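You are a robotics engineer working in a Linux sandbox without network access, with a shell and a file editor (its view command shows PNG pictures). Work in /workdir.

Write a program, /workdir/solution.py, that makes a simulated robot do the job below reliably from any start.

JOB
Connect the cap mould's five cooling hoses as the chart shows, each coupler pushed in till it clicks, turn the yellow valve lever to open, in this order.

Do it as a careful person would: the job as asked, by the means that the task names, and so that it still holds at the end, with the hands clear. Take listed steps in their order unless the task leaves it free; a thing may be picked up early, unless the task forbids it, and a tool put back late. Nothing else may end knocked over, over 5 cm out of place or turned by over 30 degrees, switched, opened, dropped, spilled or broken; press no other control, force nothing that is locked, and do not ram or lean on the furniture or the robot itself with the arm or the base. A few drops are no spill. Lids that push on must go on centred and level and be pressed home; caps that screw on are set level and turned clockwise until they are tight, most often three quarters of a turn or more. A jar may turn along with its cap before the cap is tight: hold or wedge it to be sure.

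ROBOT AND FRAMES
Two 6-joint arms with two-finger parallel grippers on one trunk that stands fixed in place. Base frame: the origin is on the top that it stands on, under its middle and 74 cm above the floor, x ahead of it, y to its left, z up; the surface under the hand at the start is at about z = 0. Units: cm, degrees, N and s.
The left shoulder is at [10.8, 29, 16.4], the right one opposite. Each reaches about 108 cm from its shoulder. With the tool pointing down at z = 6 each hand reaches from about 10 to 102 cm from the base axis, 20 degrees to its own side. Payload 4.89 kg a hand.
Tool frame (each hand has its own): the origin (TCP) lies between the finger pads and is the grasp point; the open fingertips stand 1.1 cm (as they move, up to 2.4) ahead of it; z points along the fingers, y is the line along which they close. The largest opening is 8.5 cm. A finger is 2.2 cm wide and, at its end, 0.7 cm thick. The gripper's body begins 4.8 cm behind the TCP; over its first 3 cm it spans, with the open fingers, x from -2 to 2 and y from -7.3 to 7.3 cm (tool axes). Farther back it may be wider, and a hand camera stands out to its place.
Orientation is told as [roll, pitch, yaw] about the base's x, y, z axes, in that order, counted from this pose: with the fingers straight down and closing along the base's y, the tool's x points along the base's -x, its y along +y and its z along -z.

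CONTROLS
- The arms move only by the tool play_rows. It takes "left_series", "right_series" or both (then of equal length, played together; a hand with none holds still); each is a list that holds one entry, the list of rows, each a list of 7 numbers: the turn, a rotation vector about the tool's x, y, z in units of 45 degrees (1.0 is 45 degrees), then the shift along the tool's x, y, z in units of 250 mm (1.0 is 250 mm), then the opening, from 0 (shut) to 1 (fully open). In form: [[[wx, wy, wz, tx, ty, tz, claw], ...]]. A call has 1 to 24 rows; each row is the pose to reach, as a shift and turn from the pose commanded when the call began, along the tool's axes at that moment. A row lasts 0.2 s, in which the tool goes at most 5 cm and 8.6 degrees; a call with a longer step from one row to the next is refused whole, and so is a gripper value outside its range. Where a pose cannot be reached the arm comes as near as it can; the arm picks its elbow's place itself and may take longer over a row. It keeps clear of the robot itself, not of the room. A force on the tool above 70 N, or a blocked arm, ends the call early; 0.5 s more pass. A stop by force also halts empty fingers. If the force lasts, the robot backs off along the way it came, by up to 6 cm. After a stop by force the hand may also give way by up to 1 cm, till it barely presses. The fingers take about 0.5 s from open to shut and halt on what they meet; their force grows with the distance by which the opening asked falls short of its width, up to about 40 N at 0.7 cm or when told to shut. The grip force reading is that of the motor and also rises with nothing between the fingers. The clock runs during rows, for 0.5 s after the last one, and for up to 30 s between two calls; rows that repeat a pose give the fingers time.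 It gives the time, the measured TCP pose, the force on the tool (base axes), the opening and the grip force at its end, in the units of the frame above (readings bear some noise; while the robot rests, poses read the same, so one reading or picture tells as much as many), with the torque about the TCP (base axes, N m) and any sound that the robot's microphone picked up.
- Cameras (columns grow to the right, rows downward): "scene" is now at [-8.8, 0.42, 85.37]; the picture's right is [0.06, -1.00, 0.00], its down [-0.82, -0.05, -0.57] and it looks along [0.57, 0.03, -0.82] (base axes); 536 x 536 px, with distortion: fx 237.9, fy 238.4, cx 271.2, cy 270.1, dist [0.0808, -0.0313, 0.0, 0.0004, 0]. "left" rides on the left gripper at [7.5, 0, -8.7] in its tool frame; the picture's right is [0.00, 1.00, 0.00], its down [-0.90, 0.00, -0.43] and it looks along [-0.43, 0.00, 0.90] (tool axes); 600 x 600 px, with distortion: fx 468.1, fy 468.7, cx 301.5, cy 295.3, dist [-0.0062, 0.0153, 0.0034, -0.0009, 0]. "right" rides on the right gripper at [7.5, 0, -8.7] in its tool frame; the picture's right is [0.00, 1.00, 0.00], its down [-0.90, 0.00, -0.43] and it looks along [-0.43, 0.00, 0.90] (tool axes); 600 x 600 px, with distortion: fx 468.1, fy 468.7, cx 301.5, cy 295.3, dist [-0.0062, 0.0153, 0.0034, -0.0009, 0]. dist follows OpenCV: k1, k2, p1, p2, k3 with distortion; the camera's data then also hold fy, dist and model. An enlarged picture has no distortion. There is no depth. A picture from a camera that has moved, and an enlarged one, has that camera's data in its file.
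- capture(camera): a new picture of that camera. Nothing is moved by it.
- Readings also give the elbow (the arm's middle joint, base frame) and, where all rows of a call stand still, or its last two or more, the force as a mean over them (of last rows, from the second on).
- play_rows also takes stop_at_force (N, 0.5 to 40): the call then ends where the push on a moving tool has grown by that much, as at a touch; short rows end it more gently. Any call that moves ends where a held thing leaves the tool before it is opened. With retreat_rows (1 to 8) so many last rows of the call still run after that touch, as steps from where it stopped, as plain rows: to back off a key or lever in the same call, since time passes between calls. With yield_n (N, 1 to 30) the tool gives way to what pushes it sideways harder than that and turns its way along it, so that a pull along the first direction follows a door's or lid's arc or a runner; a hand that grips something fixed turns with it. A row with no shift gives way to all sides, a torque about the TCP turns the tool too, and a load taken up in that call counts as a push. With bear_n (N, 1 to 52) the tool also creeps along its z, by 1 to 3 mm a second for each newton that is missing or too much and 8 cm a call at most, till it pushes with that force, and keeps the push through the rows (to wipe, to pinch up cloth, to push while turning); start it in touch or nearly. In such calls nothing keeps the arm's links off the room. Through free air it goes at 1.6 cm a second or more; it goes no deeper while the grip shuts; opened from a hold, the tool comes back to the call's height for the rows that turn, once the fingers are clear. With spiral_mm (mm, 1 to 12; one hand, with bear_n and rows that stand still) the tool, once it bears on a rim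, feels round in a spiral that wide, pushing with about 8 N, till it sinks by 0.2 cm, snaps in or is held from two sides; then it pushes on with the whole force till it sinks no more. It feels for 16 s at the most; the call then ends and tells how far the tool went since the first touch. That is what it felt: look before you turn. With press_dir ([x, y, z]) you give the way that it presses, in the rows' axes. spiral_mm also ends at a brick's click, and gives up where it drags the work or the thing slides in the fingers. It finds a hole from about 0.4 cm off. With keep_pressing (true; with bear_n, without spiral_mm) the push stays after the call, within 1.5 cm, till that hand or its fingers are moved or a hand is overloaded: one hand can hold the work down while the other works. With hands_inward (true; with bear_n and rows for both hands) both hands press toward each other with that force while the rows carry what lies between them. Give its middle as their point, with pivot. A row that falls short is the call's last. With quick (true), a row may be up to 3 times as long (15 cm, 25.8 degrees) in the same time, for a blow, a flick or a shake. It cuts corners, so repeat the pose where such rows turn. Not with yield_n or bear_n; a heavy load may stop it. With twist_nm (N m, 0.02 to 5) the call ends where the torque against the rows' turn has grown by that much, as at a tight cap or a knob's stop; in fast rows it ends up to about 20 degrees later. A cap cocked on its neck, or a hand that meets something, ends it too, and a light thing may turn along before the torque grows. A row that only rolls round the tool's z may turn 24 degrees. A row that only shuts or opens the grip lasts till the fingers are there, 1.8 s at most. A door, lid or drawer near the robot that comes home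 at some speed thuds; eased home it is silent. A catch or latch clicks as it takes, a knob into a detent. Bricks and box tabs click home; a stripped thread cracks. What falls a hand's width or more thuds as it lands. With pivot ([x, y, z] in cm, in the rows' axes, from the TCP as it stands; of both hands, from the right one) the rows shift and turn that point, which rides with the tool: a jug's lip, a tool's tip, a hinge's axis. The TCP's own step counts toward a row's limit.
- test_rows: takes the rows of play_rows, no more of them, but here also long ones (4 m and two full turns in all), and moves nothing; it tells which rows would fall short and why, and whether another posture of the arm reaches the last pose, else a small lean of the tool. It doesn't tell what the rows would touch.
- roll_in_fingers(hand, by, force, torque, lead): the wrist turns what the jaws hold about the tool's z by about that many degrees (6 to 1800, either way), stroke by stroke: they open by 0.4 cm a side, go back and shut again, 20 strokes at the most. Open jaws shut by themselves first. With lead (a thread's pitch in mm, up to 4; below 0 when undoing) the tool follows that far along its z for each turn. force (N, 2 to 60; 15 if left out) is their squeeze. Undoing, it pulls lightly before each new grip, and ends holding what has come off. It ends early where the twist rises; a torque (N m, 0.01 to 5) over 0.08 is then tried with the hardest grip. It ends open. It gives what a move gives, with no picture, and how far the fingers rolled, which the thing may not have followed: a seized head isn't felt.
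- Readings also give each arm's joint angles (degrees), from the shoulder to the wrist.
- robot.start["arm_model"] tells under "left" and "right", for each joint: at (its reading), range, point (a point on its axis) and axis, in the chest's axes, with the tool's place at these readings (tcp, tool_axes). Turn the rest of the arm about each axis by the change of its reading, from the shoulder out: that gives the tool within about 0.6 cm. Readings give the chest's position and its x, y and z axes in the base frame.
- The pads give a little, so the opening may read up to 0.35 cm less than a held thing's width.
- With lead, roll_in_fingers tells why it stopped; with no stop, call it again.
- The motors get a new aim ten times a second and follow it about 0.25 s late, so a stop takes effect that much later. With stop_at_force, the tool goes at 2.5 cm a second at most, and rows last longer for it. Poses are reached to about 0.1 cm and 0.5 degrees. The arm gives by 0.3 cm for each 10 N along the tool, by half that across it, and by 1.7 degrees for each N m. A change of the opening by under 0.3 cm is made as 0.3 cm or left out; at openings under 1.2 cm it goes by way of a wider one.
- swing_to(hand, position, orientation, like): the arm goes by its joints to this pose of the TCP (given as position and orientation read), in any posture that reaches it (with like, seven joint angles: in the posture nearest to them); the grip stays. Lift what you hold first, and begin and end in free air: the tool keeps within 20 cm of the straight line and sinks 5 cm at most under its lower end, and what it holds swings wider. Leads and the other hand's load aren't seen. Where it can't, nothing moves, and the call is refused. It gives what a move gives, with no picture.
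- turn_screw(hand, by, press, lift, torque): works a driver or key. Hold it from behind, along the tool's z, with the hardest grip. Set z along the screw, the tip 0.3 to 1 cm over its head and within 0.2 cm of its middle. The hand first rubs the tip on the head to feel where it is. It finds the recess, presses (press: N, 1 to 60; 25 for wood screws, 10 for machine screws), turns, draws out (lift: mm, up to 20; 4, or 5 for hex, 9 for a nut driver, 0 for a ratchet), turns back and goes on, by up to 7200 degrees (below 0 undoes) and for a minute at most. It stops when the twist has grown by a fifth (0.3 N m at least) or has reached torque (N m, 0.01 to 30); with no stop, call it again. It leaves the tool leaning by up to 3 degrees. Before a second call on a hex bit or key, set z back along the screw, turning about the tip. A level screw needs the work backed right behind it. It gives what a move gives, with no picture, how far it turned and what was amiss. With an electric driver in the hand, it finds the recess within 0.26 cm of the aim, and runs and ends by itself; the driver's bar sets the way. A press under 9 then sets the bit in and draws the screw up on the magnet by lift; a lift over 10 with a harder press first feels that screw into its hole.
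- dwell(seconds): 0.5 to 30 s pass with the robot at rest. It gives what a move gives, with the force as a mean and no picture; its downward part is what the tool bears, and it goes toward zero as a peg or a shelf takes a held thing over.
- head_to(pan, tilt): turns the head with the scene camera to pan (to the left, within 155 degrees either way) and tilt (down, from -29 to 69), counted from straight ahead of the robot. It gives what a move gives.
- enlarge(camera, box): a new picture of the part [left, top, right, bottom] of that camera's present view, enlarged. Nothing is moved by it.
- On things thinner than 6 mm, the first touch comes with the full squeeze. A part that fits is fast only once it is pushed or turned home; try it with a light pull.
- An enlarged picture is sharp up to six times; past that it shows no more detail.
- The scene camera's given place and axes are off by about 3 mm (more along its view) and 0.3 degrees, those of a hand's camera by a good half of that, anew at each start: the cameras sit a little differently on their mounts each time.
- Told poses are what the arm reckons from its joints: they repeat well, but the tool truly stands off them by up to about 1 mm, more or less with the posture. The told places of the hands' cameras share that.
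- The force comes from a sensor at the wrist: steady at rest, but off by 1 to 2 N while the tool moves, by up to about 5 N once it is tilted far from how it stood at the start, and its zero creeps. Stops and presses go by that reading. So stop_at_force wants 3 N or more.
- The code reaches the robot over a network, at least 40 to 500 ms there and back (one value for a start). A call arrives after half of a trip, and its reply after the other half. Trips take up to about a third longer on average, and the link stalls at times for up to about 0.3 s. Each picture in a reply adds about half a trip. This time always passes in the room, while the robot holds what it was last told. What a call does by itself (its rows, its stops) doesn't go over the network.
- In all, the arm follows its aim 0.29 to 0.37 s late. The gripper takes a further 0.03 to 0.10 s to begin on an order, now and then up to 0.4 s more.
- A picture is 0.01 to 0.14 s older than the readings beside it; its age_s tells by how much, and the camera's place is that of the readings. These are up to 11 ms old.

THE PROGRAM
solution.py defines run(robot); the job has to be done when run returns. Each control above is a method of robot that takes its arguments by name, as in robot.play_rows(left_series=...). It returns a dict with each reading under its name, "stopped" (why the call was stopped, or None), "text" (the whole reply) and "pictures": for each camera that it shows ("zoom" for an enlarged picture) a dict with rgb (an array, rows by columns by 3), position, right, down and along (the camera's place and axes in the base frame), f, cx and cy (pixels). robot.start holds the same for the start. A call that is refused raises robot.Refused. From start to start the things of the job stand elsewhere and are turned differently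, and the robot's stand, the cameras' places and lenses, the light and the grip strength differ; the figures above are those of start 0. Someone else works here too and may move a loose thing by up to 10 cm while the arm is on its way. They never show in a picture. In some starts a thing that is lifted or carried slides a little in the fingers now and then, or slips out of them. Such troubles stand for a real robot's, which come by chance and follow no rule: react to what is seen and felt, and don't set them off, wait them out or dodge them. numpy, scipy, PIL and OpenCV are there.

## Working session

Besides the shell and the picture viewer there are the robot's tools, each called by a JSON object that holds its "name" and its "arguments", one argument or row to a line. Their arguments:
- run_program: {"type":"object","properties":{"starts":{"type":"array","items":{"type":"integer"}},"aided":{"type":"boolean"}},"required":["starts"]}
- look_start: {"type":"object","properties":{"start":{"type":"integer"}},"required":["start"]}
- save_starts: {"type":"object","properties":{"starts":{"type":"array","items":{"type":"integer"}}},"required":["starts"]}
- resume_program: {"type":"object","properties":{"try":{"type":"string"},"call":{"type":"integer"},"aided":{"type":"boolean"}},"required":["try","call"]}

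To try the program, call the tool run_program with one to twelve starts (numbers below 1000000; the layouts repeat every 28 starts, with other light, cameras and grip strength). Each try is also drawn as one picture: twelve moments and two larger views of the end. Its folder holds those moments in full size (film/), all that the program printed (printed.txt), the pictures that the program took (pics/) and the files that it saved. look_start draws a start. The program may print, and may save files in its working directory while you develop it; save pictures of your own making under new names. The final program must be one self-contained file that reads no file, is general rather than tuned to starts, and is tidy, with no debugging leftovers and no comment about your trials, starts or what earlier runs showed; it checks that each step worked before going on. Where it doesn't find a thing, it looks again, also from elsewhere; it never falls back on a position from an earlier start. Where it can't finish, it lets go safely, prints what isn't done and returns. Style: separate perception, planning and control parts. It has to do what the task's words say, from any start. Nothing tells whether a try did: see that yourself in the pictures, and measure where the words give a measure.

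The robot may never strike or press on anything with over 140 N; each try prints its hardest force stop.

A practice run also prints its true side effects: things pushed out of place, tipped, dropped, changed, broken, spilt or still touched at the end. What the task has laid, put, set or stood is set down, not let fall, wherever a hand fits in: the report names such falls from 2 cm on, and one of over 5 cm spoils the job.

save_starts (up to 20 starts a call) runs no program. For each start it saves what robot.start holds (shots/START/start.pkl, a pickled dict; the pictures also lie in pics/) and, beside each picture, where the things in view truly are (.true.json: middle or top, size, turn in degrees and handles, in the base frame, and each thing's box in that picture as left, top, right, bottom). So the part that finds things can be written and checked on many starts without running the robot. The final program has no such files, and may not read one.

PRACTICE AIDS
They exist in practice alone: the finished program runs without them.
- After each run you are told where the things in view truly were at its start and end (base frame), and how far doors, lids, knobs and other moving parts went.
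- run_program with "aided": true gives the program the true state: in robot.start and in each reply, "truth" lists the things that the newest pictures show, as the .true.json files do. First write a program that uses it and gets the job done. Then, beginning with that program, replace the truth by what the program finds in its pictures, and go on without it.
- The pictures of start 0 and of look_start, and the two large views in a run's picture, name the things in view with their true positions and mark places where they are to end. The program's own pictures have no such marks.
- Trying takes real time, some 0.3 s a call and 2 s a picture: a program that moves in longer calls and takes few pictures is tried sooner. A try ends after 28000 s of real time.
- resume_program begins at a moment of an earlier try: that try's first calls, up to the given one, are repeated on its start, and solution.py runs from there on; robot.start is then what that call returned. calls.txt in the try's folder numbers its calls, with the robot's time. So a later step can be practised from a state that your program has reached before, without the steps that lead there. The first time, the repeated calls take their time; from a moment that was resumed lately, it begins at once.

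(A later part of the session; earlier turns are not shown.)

View /workdir/out/m0.png

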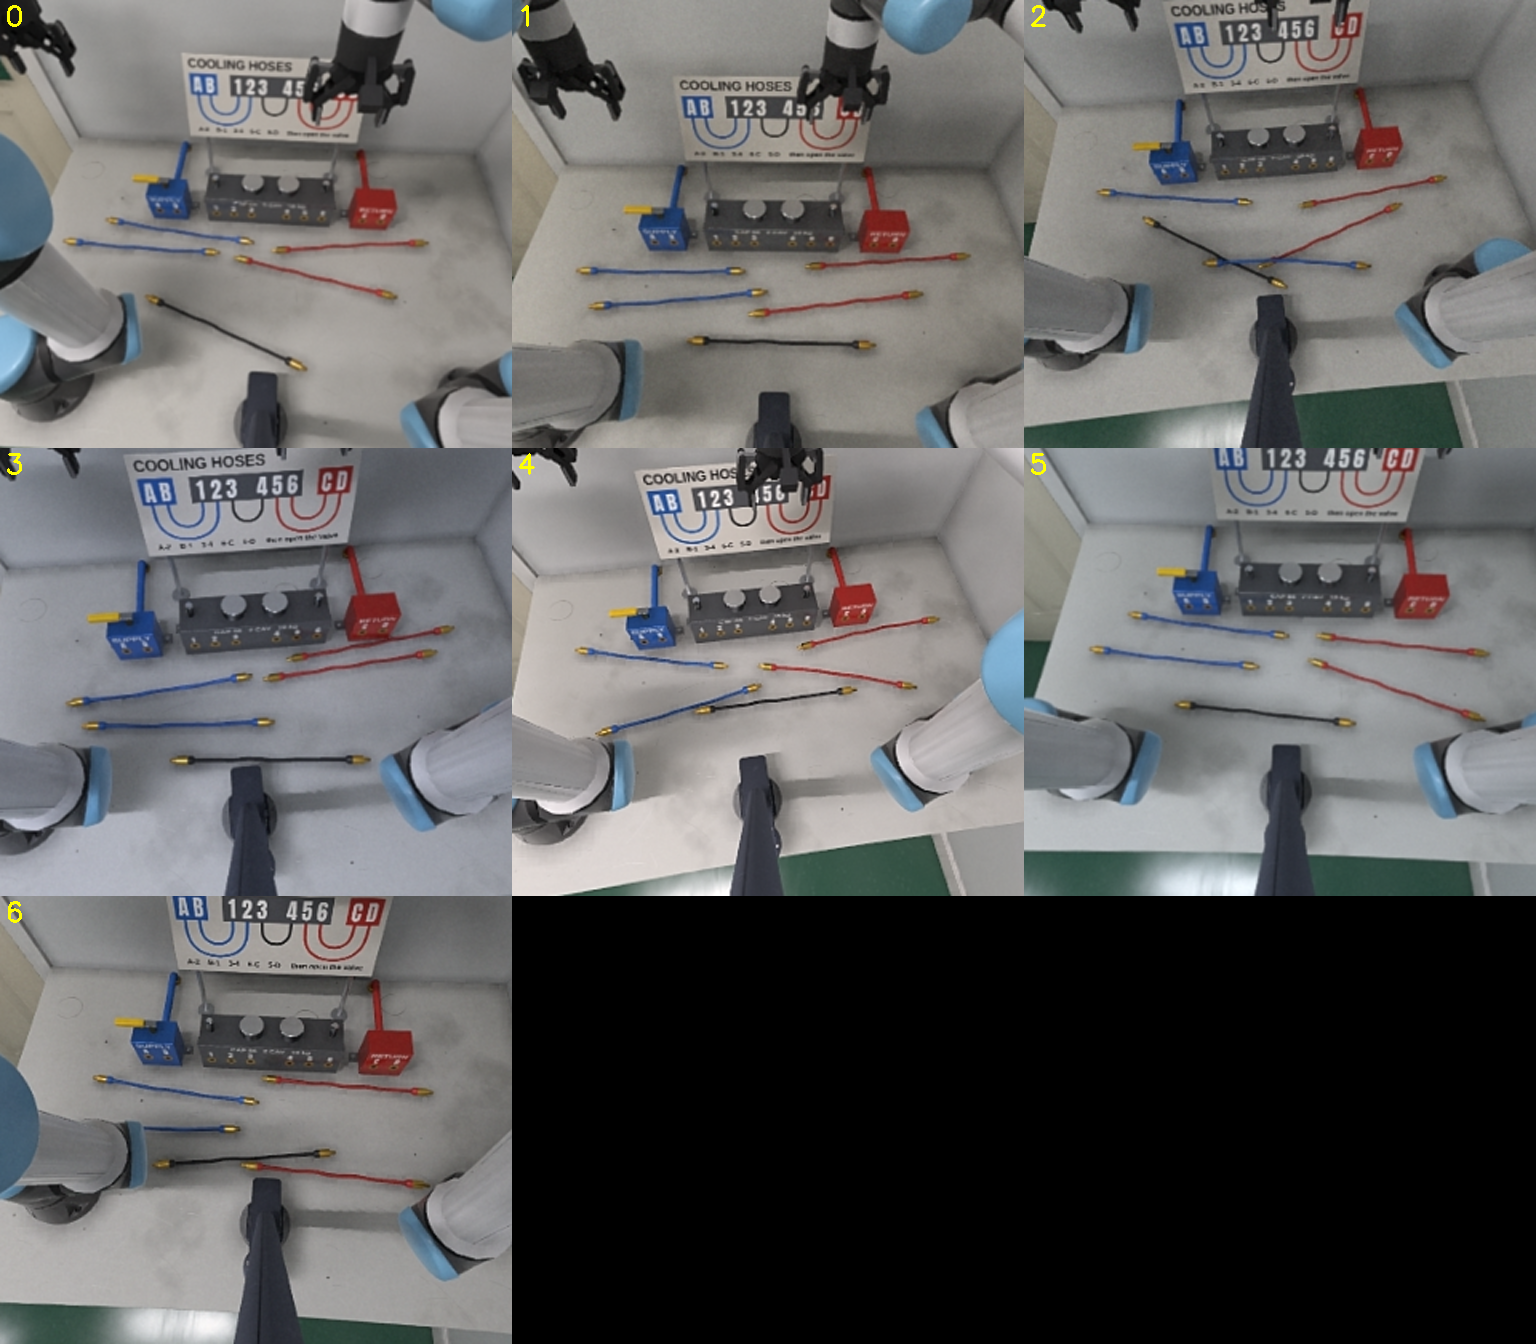

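View /workdir/out/m1.png

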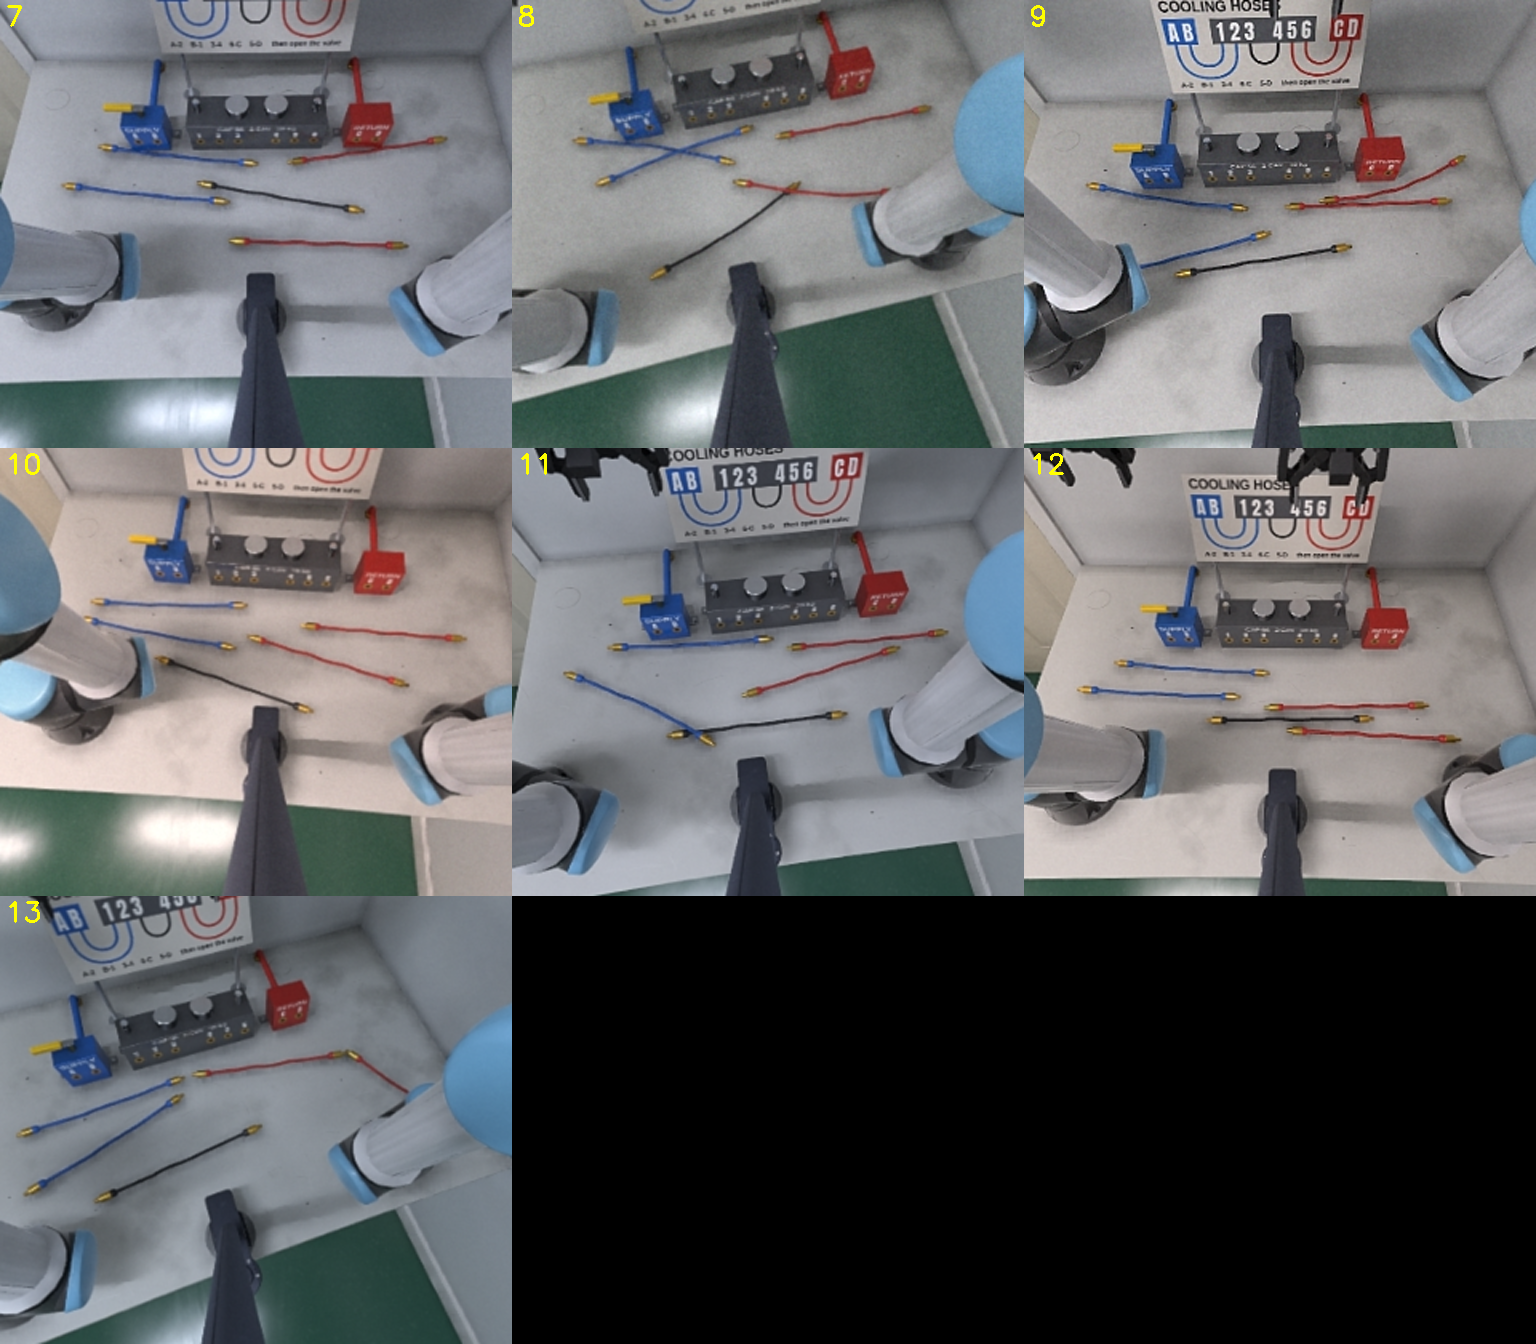

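View /workdir/out/m2.png

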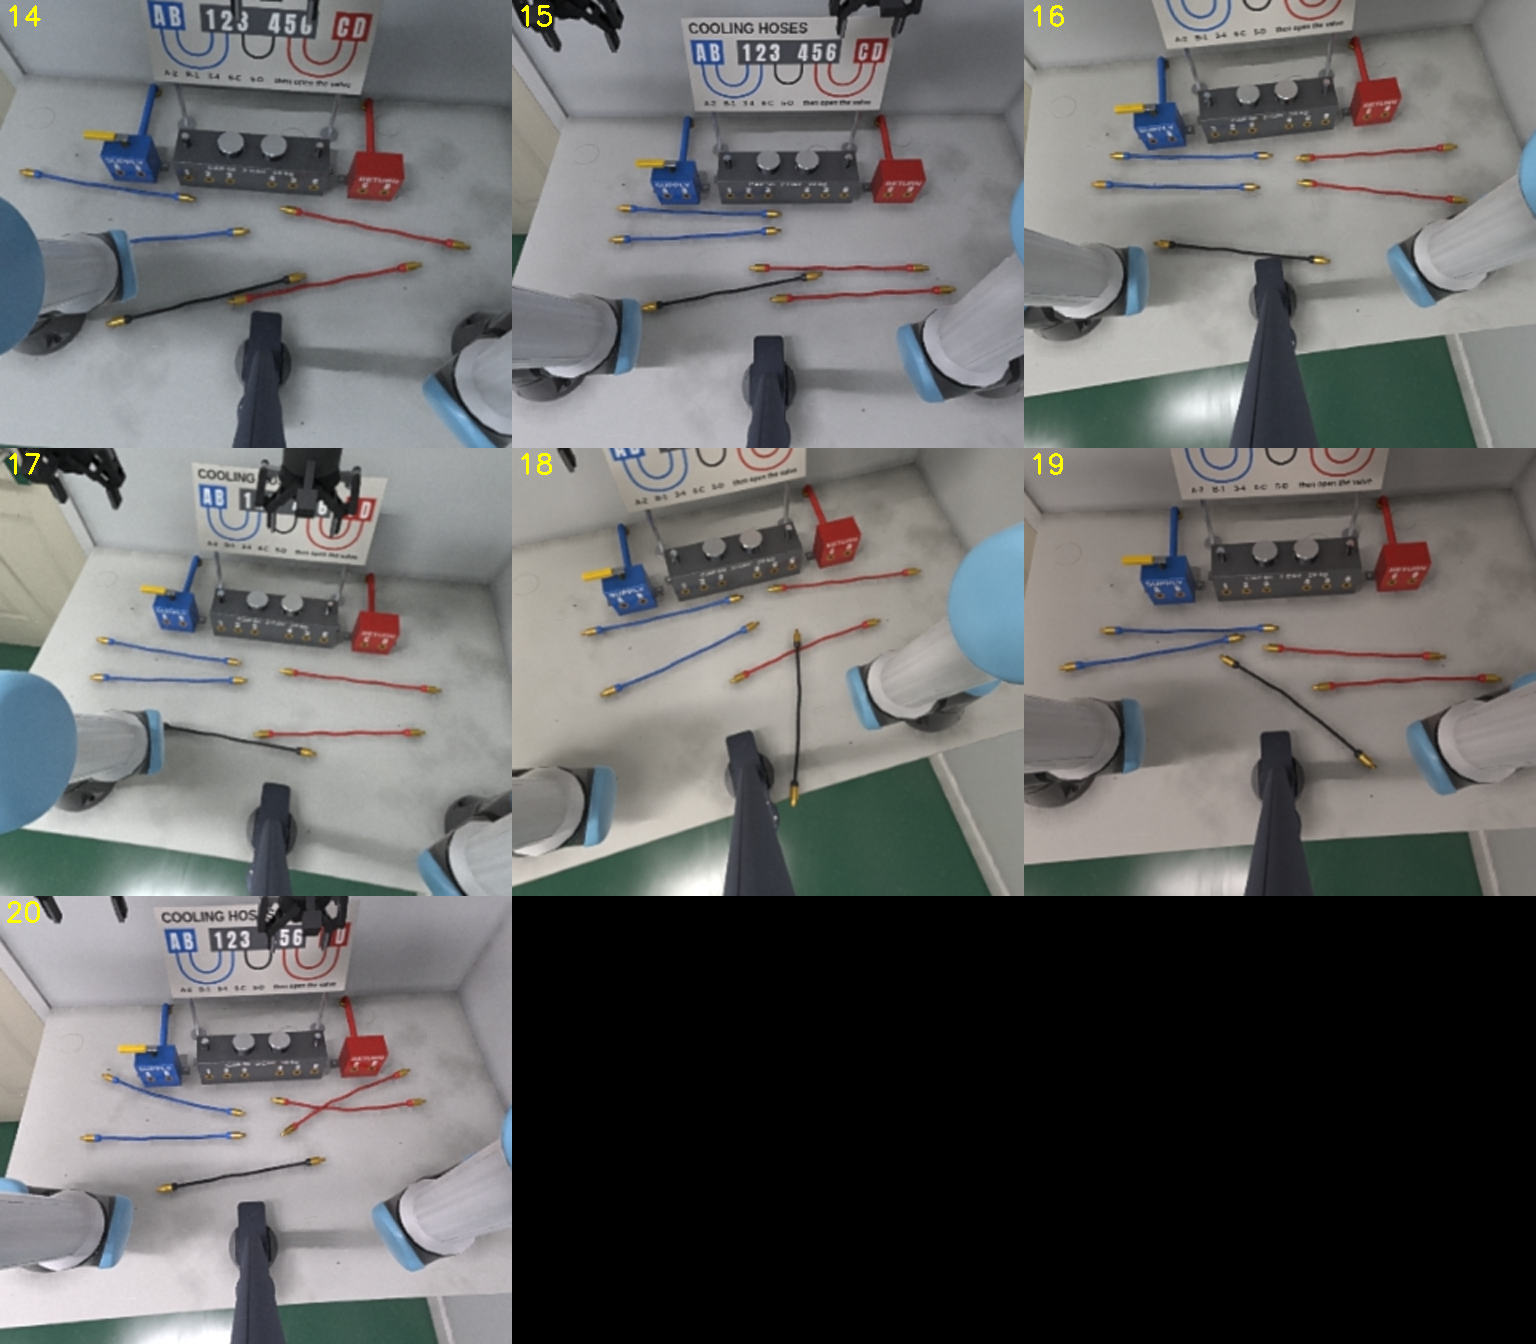

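View /workdir/out/m3.png

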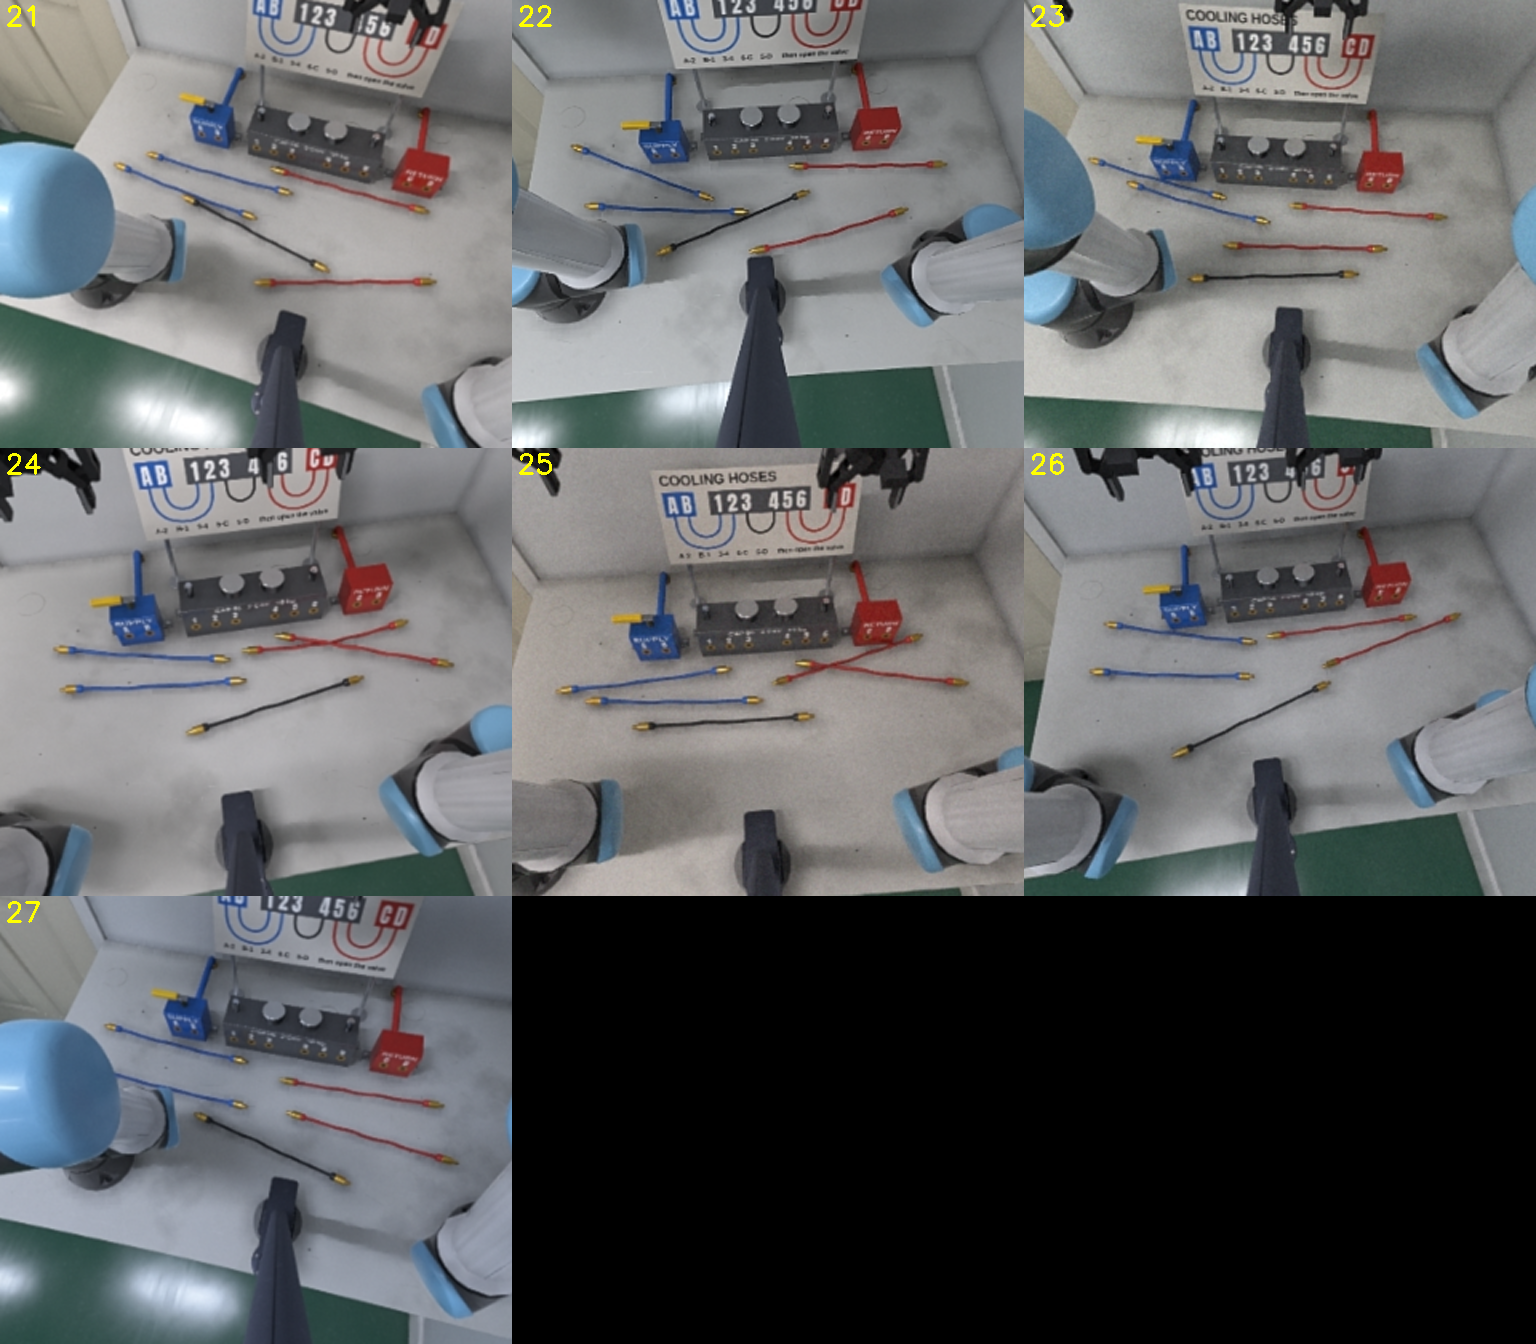

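```bash
cd /workdir; cat > dev/base.py <<'EOF'
import numpy as np, cv2, pickle, time
from scipy.spatial.transform import Rotation as Rot, Slerp
R0=np.diag([-1.,1.,-1.])
def rpy(r,p,y): return Rot.from_euler('xyz',[r,p,y],degrees=True).as_matrix()@R0
class Arm:
    def __init__(s,robot,side):
        s.robot=robot; s.side=side; s.last=robot.start
        s.p=np.array(robot.start[side+'_position'],float); s.R=rpy(*robot.start[side+'_orientation']); s.claw=min(1,robot.start[side+'_opening']/8.5)
    def rows(s,poses):
        out=[]
        for p,R,c in poses:
            w=Rot.from_matrix(s.R.T@R).as_rotvec(degrees=True)/45
            t=s.R.T@(p-s.p)/25
            out.append([*map(float,w),*map(float,t),float(c)])
        return out
    def play(s,poses,**kw):
        r=s.robot.play_rows(**{s.side+'_series':[s.rows(poses)]},**kw)
        s.p,s.R,s.claw=poses[-1]
        if r['stopped'] or kw:
            s.p=np.array(r[s.side+'_position'],float); s.R=rpy(*r[s.side+'_orientation'])
        s.last=r
        return r
    def move(s,p=None,R=None,claw=None,step=4.0,turn=7.5,hold=0,**kw):
        p=s.p if p is None else np.array(p,float); R=s.R if R is None else R; claw=s.claw if claw is None else claw
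        rv=Rot.from_matrix(R@s.R.T).as_rotvec()
        n=int(max(1,np.ceil(np.linalg.norm(p-s.p)/step),np.ceil(np.degrees(np.linalg.norm(rv))/turn)))
        poses=[(s.p+(p-s.p)*i/n,Rot.from_rotvec(rv*i/n).as_matrix()@s.R,claw) for i in range(1,n+1)]
        poses+= [poses[-1]]*hold
        for i in range(0,len(poses),20):
            r=s.play(poses[i:i+20],**kw)
            if r['stopped']: print('STOP',r['stopped']); break
        return r
def brief(r,side):
    return {k.replace(side+'_',''):v for k,v in r.items() if k.startswith(side)}
EOF
cat dev/base.py > solution.py; cat >> solution.py <<'EOF'
def run(robot):
    L=Arm(robot,'left'); R=Arm(robot,'right')
    print([m for m in dir(robot) if not m.startswith('_')])
    t=time.time()
    r=R.move([33,-12,22],rpy(0,-20,0)); print(r['text']); print(r['pictures'].keys(), time.time()-t); print(r.keys())
    r=robot.capture(camera='right'); print(r['text'], time.time()-t)
    r=robot.enlarge(camera='scene',box=[210,160,350,240]); print(r['text']); print({k:v for k,v in r['pictures']['zoom'].items() if k!='rgb'},r['pictures']['zoom']['rgb'].shape, time.time()-t)
    R.move([36,-20,12],rpy(0,-35,0)); robot.capture(camera='right')
    R.move([36,-6,12],rpy(0,-35,0)); robot.capture(camera='right')
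    R.move([36,8,12],rpy(0,-35,0)); robot.capture(camera='right')
    R.move([36,-3,8],rpy(0,0,90)); robot.capture(camera='right')
    R.move([38,-3,4],rpy(0,0,90)); robot.capture(camera='right')
    R.move([25,-40,30],rpy(0,0,0)); 
    L.move([36,40,38],rpy(0,0,0))
    L.move([34,26,14],rpy(0,-35,0)); robot.capture(camera='left')
    L.move([34,14,14],rpy(0,-35,0)); robot.capture(camera='left')
    L.move([44,28,26],rpy(0,0,0)); robot.capture(camera='left')
    L.move([30,45,30],rpy(0,0,0))
    r=robot.capture(camera='scene')
    r=robot.enlarge(camera='scene',box=[210,160,350,240])
    r=robot.enlarge(camera='scene',box=[180,220,360,300])
    print(time.time()-t)
EOF
```

```text
(no output)
```

{"name": "run_program", "arguments": {
  "starts": [0],
  "aided": true
}}

```text
start 0: the program ran to its end; ended at 30 s after 25 calls; force stops 0; side effects: none; picture: runs/004_start0/film.png
truly, at the start (base frame, cm): blue hose middle [41.9, 23.5, 0.5]; blue hose coupler middle [44.0, 40.8, 0.9], turned 173.0 degrees; blue hose coupler middle [40.0, 6.2, 0.9], turned -7.0 degrees; blue hose middle [36.7, 31.9, 0.5]; blue hose coupler middle [37.3, 49.3, 0.9], turned 178.0 degrees; blue hose coupler middle [36.3, 14.5, 0.9], turned -2.0 degrees; red hose middle [40.5, -20.2, 0.5]; red hose coupler middle [38.0, -3.0, 0.9], turned 8.0 degrees; red hose coupler middle [42.3, -37.5, 0.9], turned -175.0 degrees; red hose middle [31.5, -10.7, 0.5]; red hose coupler middle [34.8, 6.4, 0.9], turned -11.0 degrees; red hose coupler middle [28.0, -27.8, 0.9], turned 169.0 degrees; black hose middle [17.3, 9.4, 0.5]; black hose coupler middle [23.3, 25.8, 0.9], turned -20.0 degrees; black hose coupler middle [11.2, -6.9, 0.9], turned 160.0 degrees;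 yellow valve lever middle [49.0, 29.6, 12.6], turned to 0.0 degrees (shut 0.0, open 90.0)
truly, at the end (base frame, cm): blue hose middle [41.9, 23.5, 0.5]; blue hose coupler middle [44.0, 40.8, 0.9], turned 173.0 degrees; blue hose coupler middle [40.0, 6.2, 0.9], turned -7.0 degrees; blue hose middle [36.7, 31.9, 0.5]; blue hose coupler middle [37.3, 49.3, 0.9], turned 178.0 degrees; blue hose coupler middle [36.3, 14.5, 0.9], turned -2.0 degrees; red hose middle [40.5, -20.2, 0.5]; red hose coupler middle [38.0, -3.0, 0.9], turned 8.0 degrees; red hose coupler middle [42.3, -37.5, 0.9], turned -175.0 degrees; red hose middle [31.5, -10.7, 0.5]; red hose coupler middle [34.8, 6.4, 0.9], turned -11.0 degrees; red hose coupler middle [28.0, -27.8, 0.9], turned 169.0 degrees; black hose middle [17.3, 9.4, 0.5]; black hose coupler middle [23.3, 25.8, 0.9], turned -20.0 degrees; black hose coupler middle [11.2, -6.9, 0.9], turned 160.0 degrees; yellow valve lever middle [49.0, 29.6, 12.6], turned to 0.0 degrees (shut 0.0, open 90.0)
truly, parts that move: yellow valve lever turns from 0 (shut) to 90 (open) degrees: 0 at the start, 0 to 0 on the way, 0 at the end
['Refused', 'start']
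time_s: 2.0
left_position: [54.66, 45.55, 38.42]
left_orientation: [0.0, 0.0, 0.0]
left_force: [0.0, -0.1, 0.0]
left_torque: [0.01, 0.0, 0.0]
left_opening: 8.51
left_gripper_force: 0.1
left_joint angles: [-20.1, -2.8, 0.0, 87.3, 84.4, 90.0, -20.2]
left_elbow: [4.3, 40.58, 58.9]
right_position: [33.02, -12.0, 22.04]
right_orientation: [0.1, -20.1, -0.3]
right_force: [-0.4, -0.5, -0.3]
right_torque: [0.11, -0.08, 0.04]
right_opening: 8.51
right_gripper_force: 0.0
right_joint angles: [35.7, -18.0, 0.0, 130.4, 128.9, 101.6, 34.3]
right_elbow: [-5.1, -49.11, 56.81]
right joints allow a turn about the tool's z of: [140.0, -210.0]
chest position: [-0.0, -0.0, 16.41]
chest axes: [[1.0, -0.0001, 0.0], [0.0001, 1.0, 0.0], [0.0, 0.0, 1.0]]
head pan, tilt: [3.3, 54.9]
dict_keys([]) 2.0851430892944336
dict_keys(['stopped', 'text', 'time_s', 'left_position', 'left_orientation', 'left_force', 'left_torque', 'left_opening', 'left_gripper_force', 'left_joint angles', 'left_elbow', 'right_position', 'right_orientation', 'right_force', 'right_torque', 'right_opening', 'right_gripper_force', 'right_joint angles', 'right_elbow', "right joints allow a turn about the tool's z of", 'chest position', 'chest axes', 'head pan, tilt', 'truth', 'pictures'])
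taken 3.8489933013916016
3.86 times; it has an f, cx and cy of its own
{'position': array([-8.8 ,  0.42, 85.37]), 'right': array([ 0.0575, -0.9983,  0.    ]), 'down': array([-0.8169, -0.0471, -0.5748]), 'along': array([ 0.5739,  0.0331, -0.8183]), 'f': 918.6, 'cx': 234.7, 'cy': 534.1, 'age_s': 0.121} (536, 536, 3) 5.0928544998168945
45.85324811935425
```

```bash
cd /workdir; ls runs/004_start0 runs/004_start0/pics; cat runs/004_start0/calls.txt | cut -c1-200 | head -40; cat > dev/tile.py <<'EOF'
import sys,cv2,numpy as np,glob,os
def tile(files,out,cols=3,size=None):
    ims=[]
    for f in files:
        im=cv2.imread(f)
        s=size or 600
        im=cv2.resize(im,(s,s),interpolation=cv2.INTER_AREA if s<im.shape[0] else cv2.INTER_CUBIC)
        cv2.putText(im,os.path.basename(f)[:-4],(5,18),0,0.55,(0,255,255),2)
        ims.append(im)
    while len(ims)%cols: ims.append(np.zeros_like(ims[0]))
    cv2.imwrite(out,np.vstack([np.hstack(ims[i:i+cols]) for i in range(0,len(ims),cols)]))
if __name__=='__main__':
    tile(sys.argv[4:],sys.argv[1],int(sys.argv[2]),int(sys.argv[3]))
EOF
python3 dev/tile.py out/t.png 3 600 $(ls runs/004_start0/pics/*.png | grep -v 000_ | head -6); python3 dev/tile.py out/t2.png 3 600 $(ls runs/004_start0/pics/*.png | grep -v 000_ | tail -n +7)
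```

```text
runs/004_start0:
calls.txt
film
film.png
pics
printed.txt
solution.py

runs/004_start0/pics:
000_left.json
000_left.png
000_right.json
000_right.png
000_scene.json
000_scene.png
002_right.json
002_right.png
003_zoom.json
003_zoom.png
005_right.json
005_right.png
008_right.json
008_right.png
010_right.json
010_right.png
013_right.json
013_right.png
015_right.json
015_right.png
020_left.json
020_left.png
023_left.json
023_left.png
025_left.json
025_left.png
027_scene.json
027_scene.png
028_zoom.json
028_zoom.png
029_zoom.json
029_zoom.png
1 2.0 s play_rows
2 2.2 s capture
3 2.6 s enlarge
4 4.4 s play_rows
5 4.7 s capture
6 6.5 s play_rows
7 6.7 s capture
8 8.5 s play_rows
9 8.8 s capture
10 12.4 s play_rows
11 12.6 s capture
12 14.1 s play_rows
13 14.3 s capture
14 17.7 s play_rows
15 19.6 s play_rows
16 22.0 s play_rows
17 22.2 s capture
18 24.0 s play_rows
19 24.3 s capture
20 26.5 s play_rows
21 26.7 s capture
22 28.9 s play_rows
23 29.2 s capture
24 29.6 s enlarge
25 29.9 s enlarge
```

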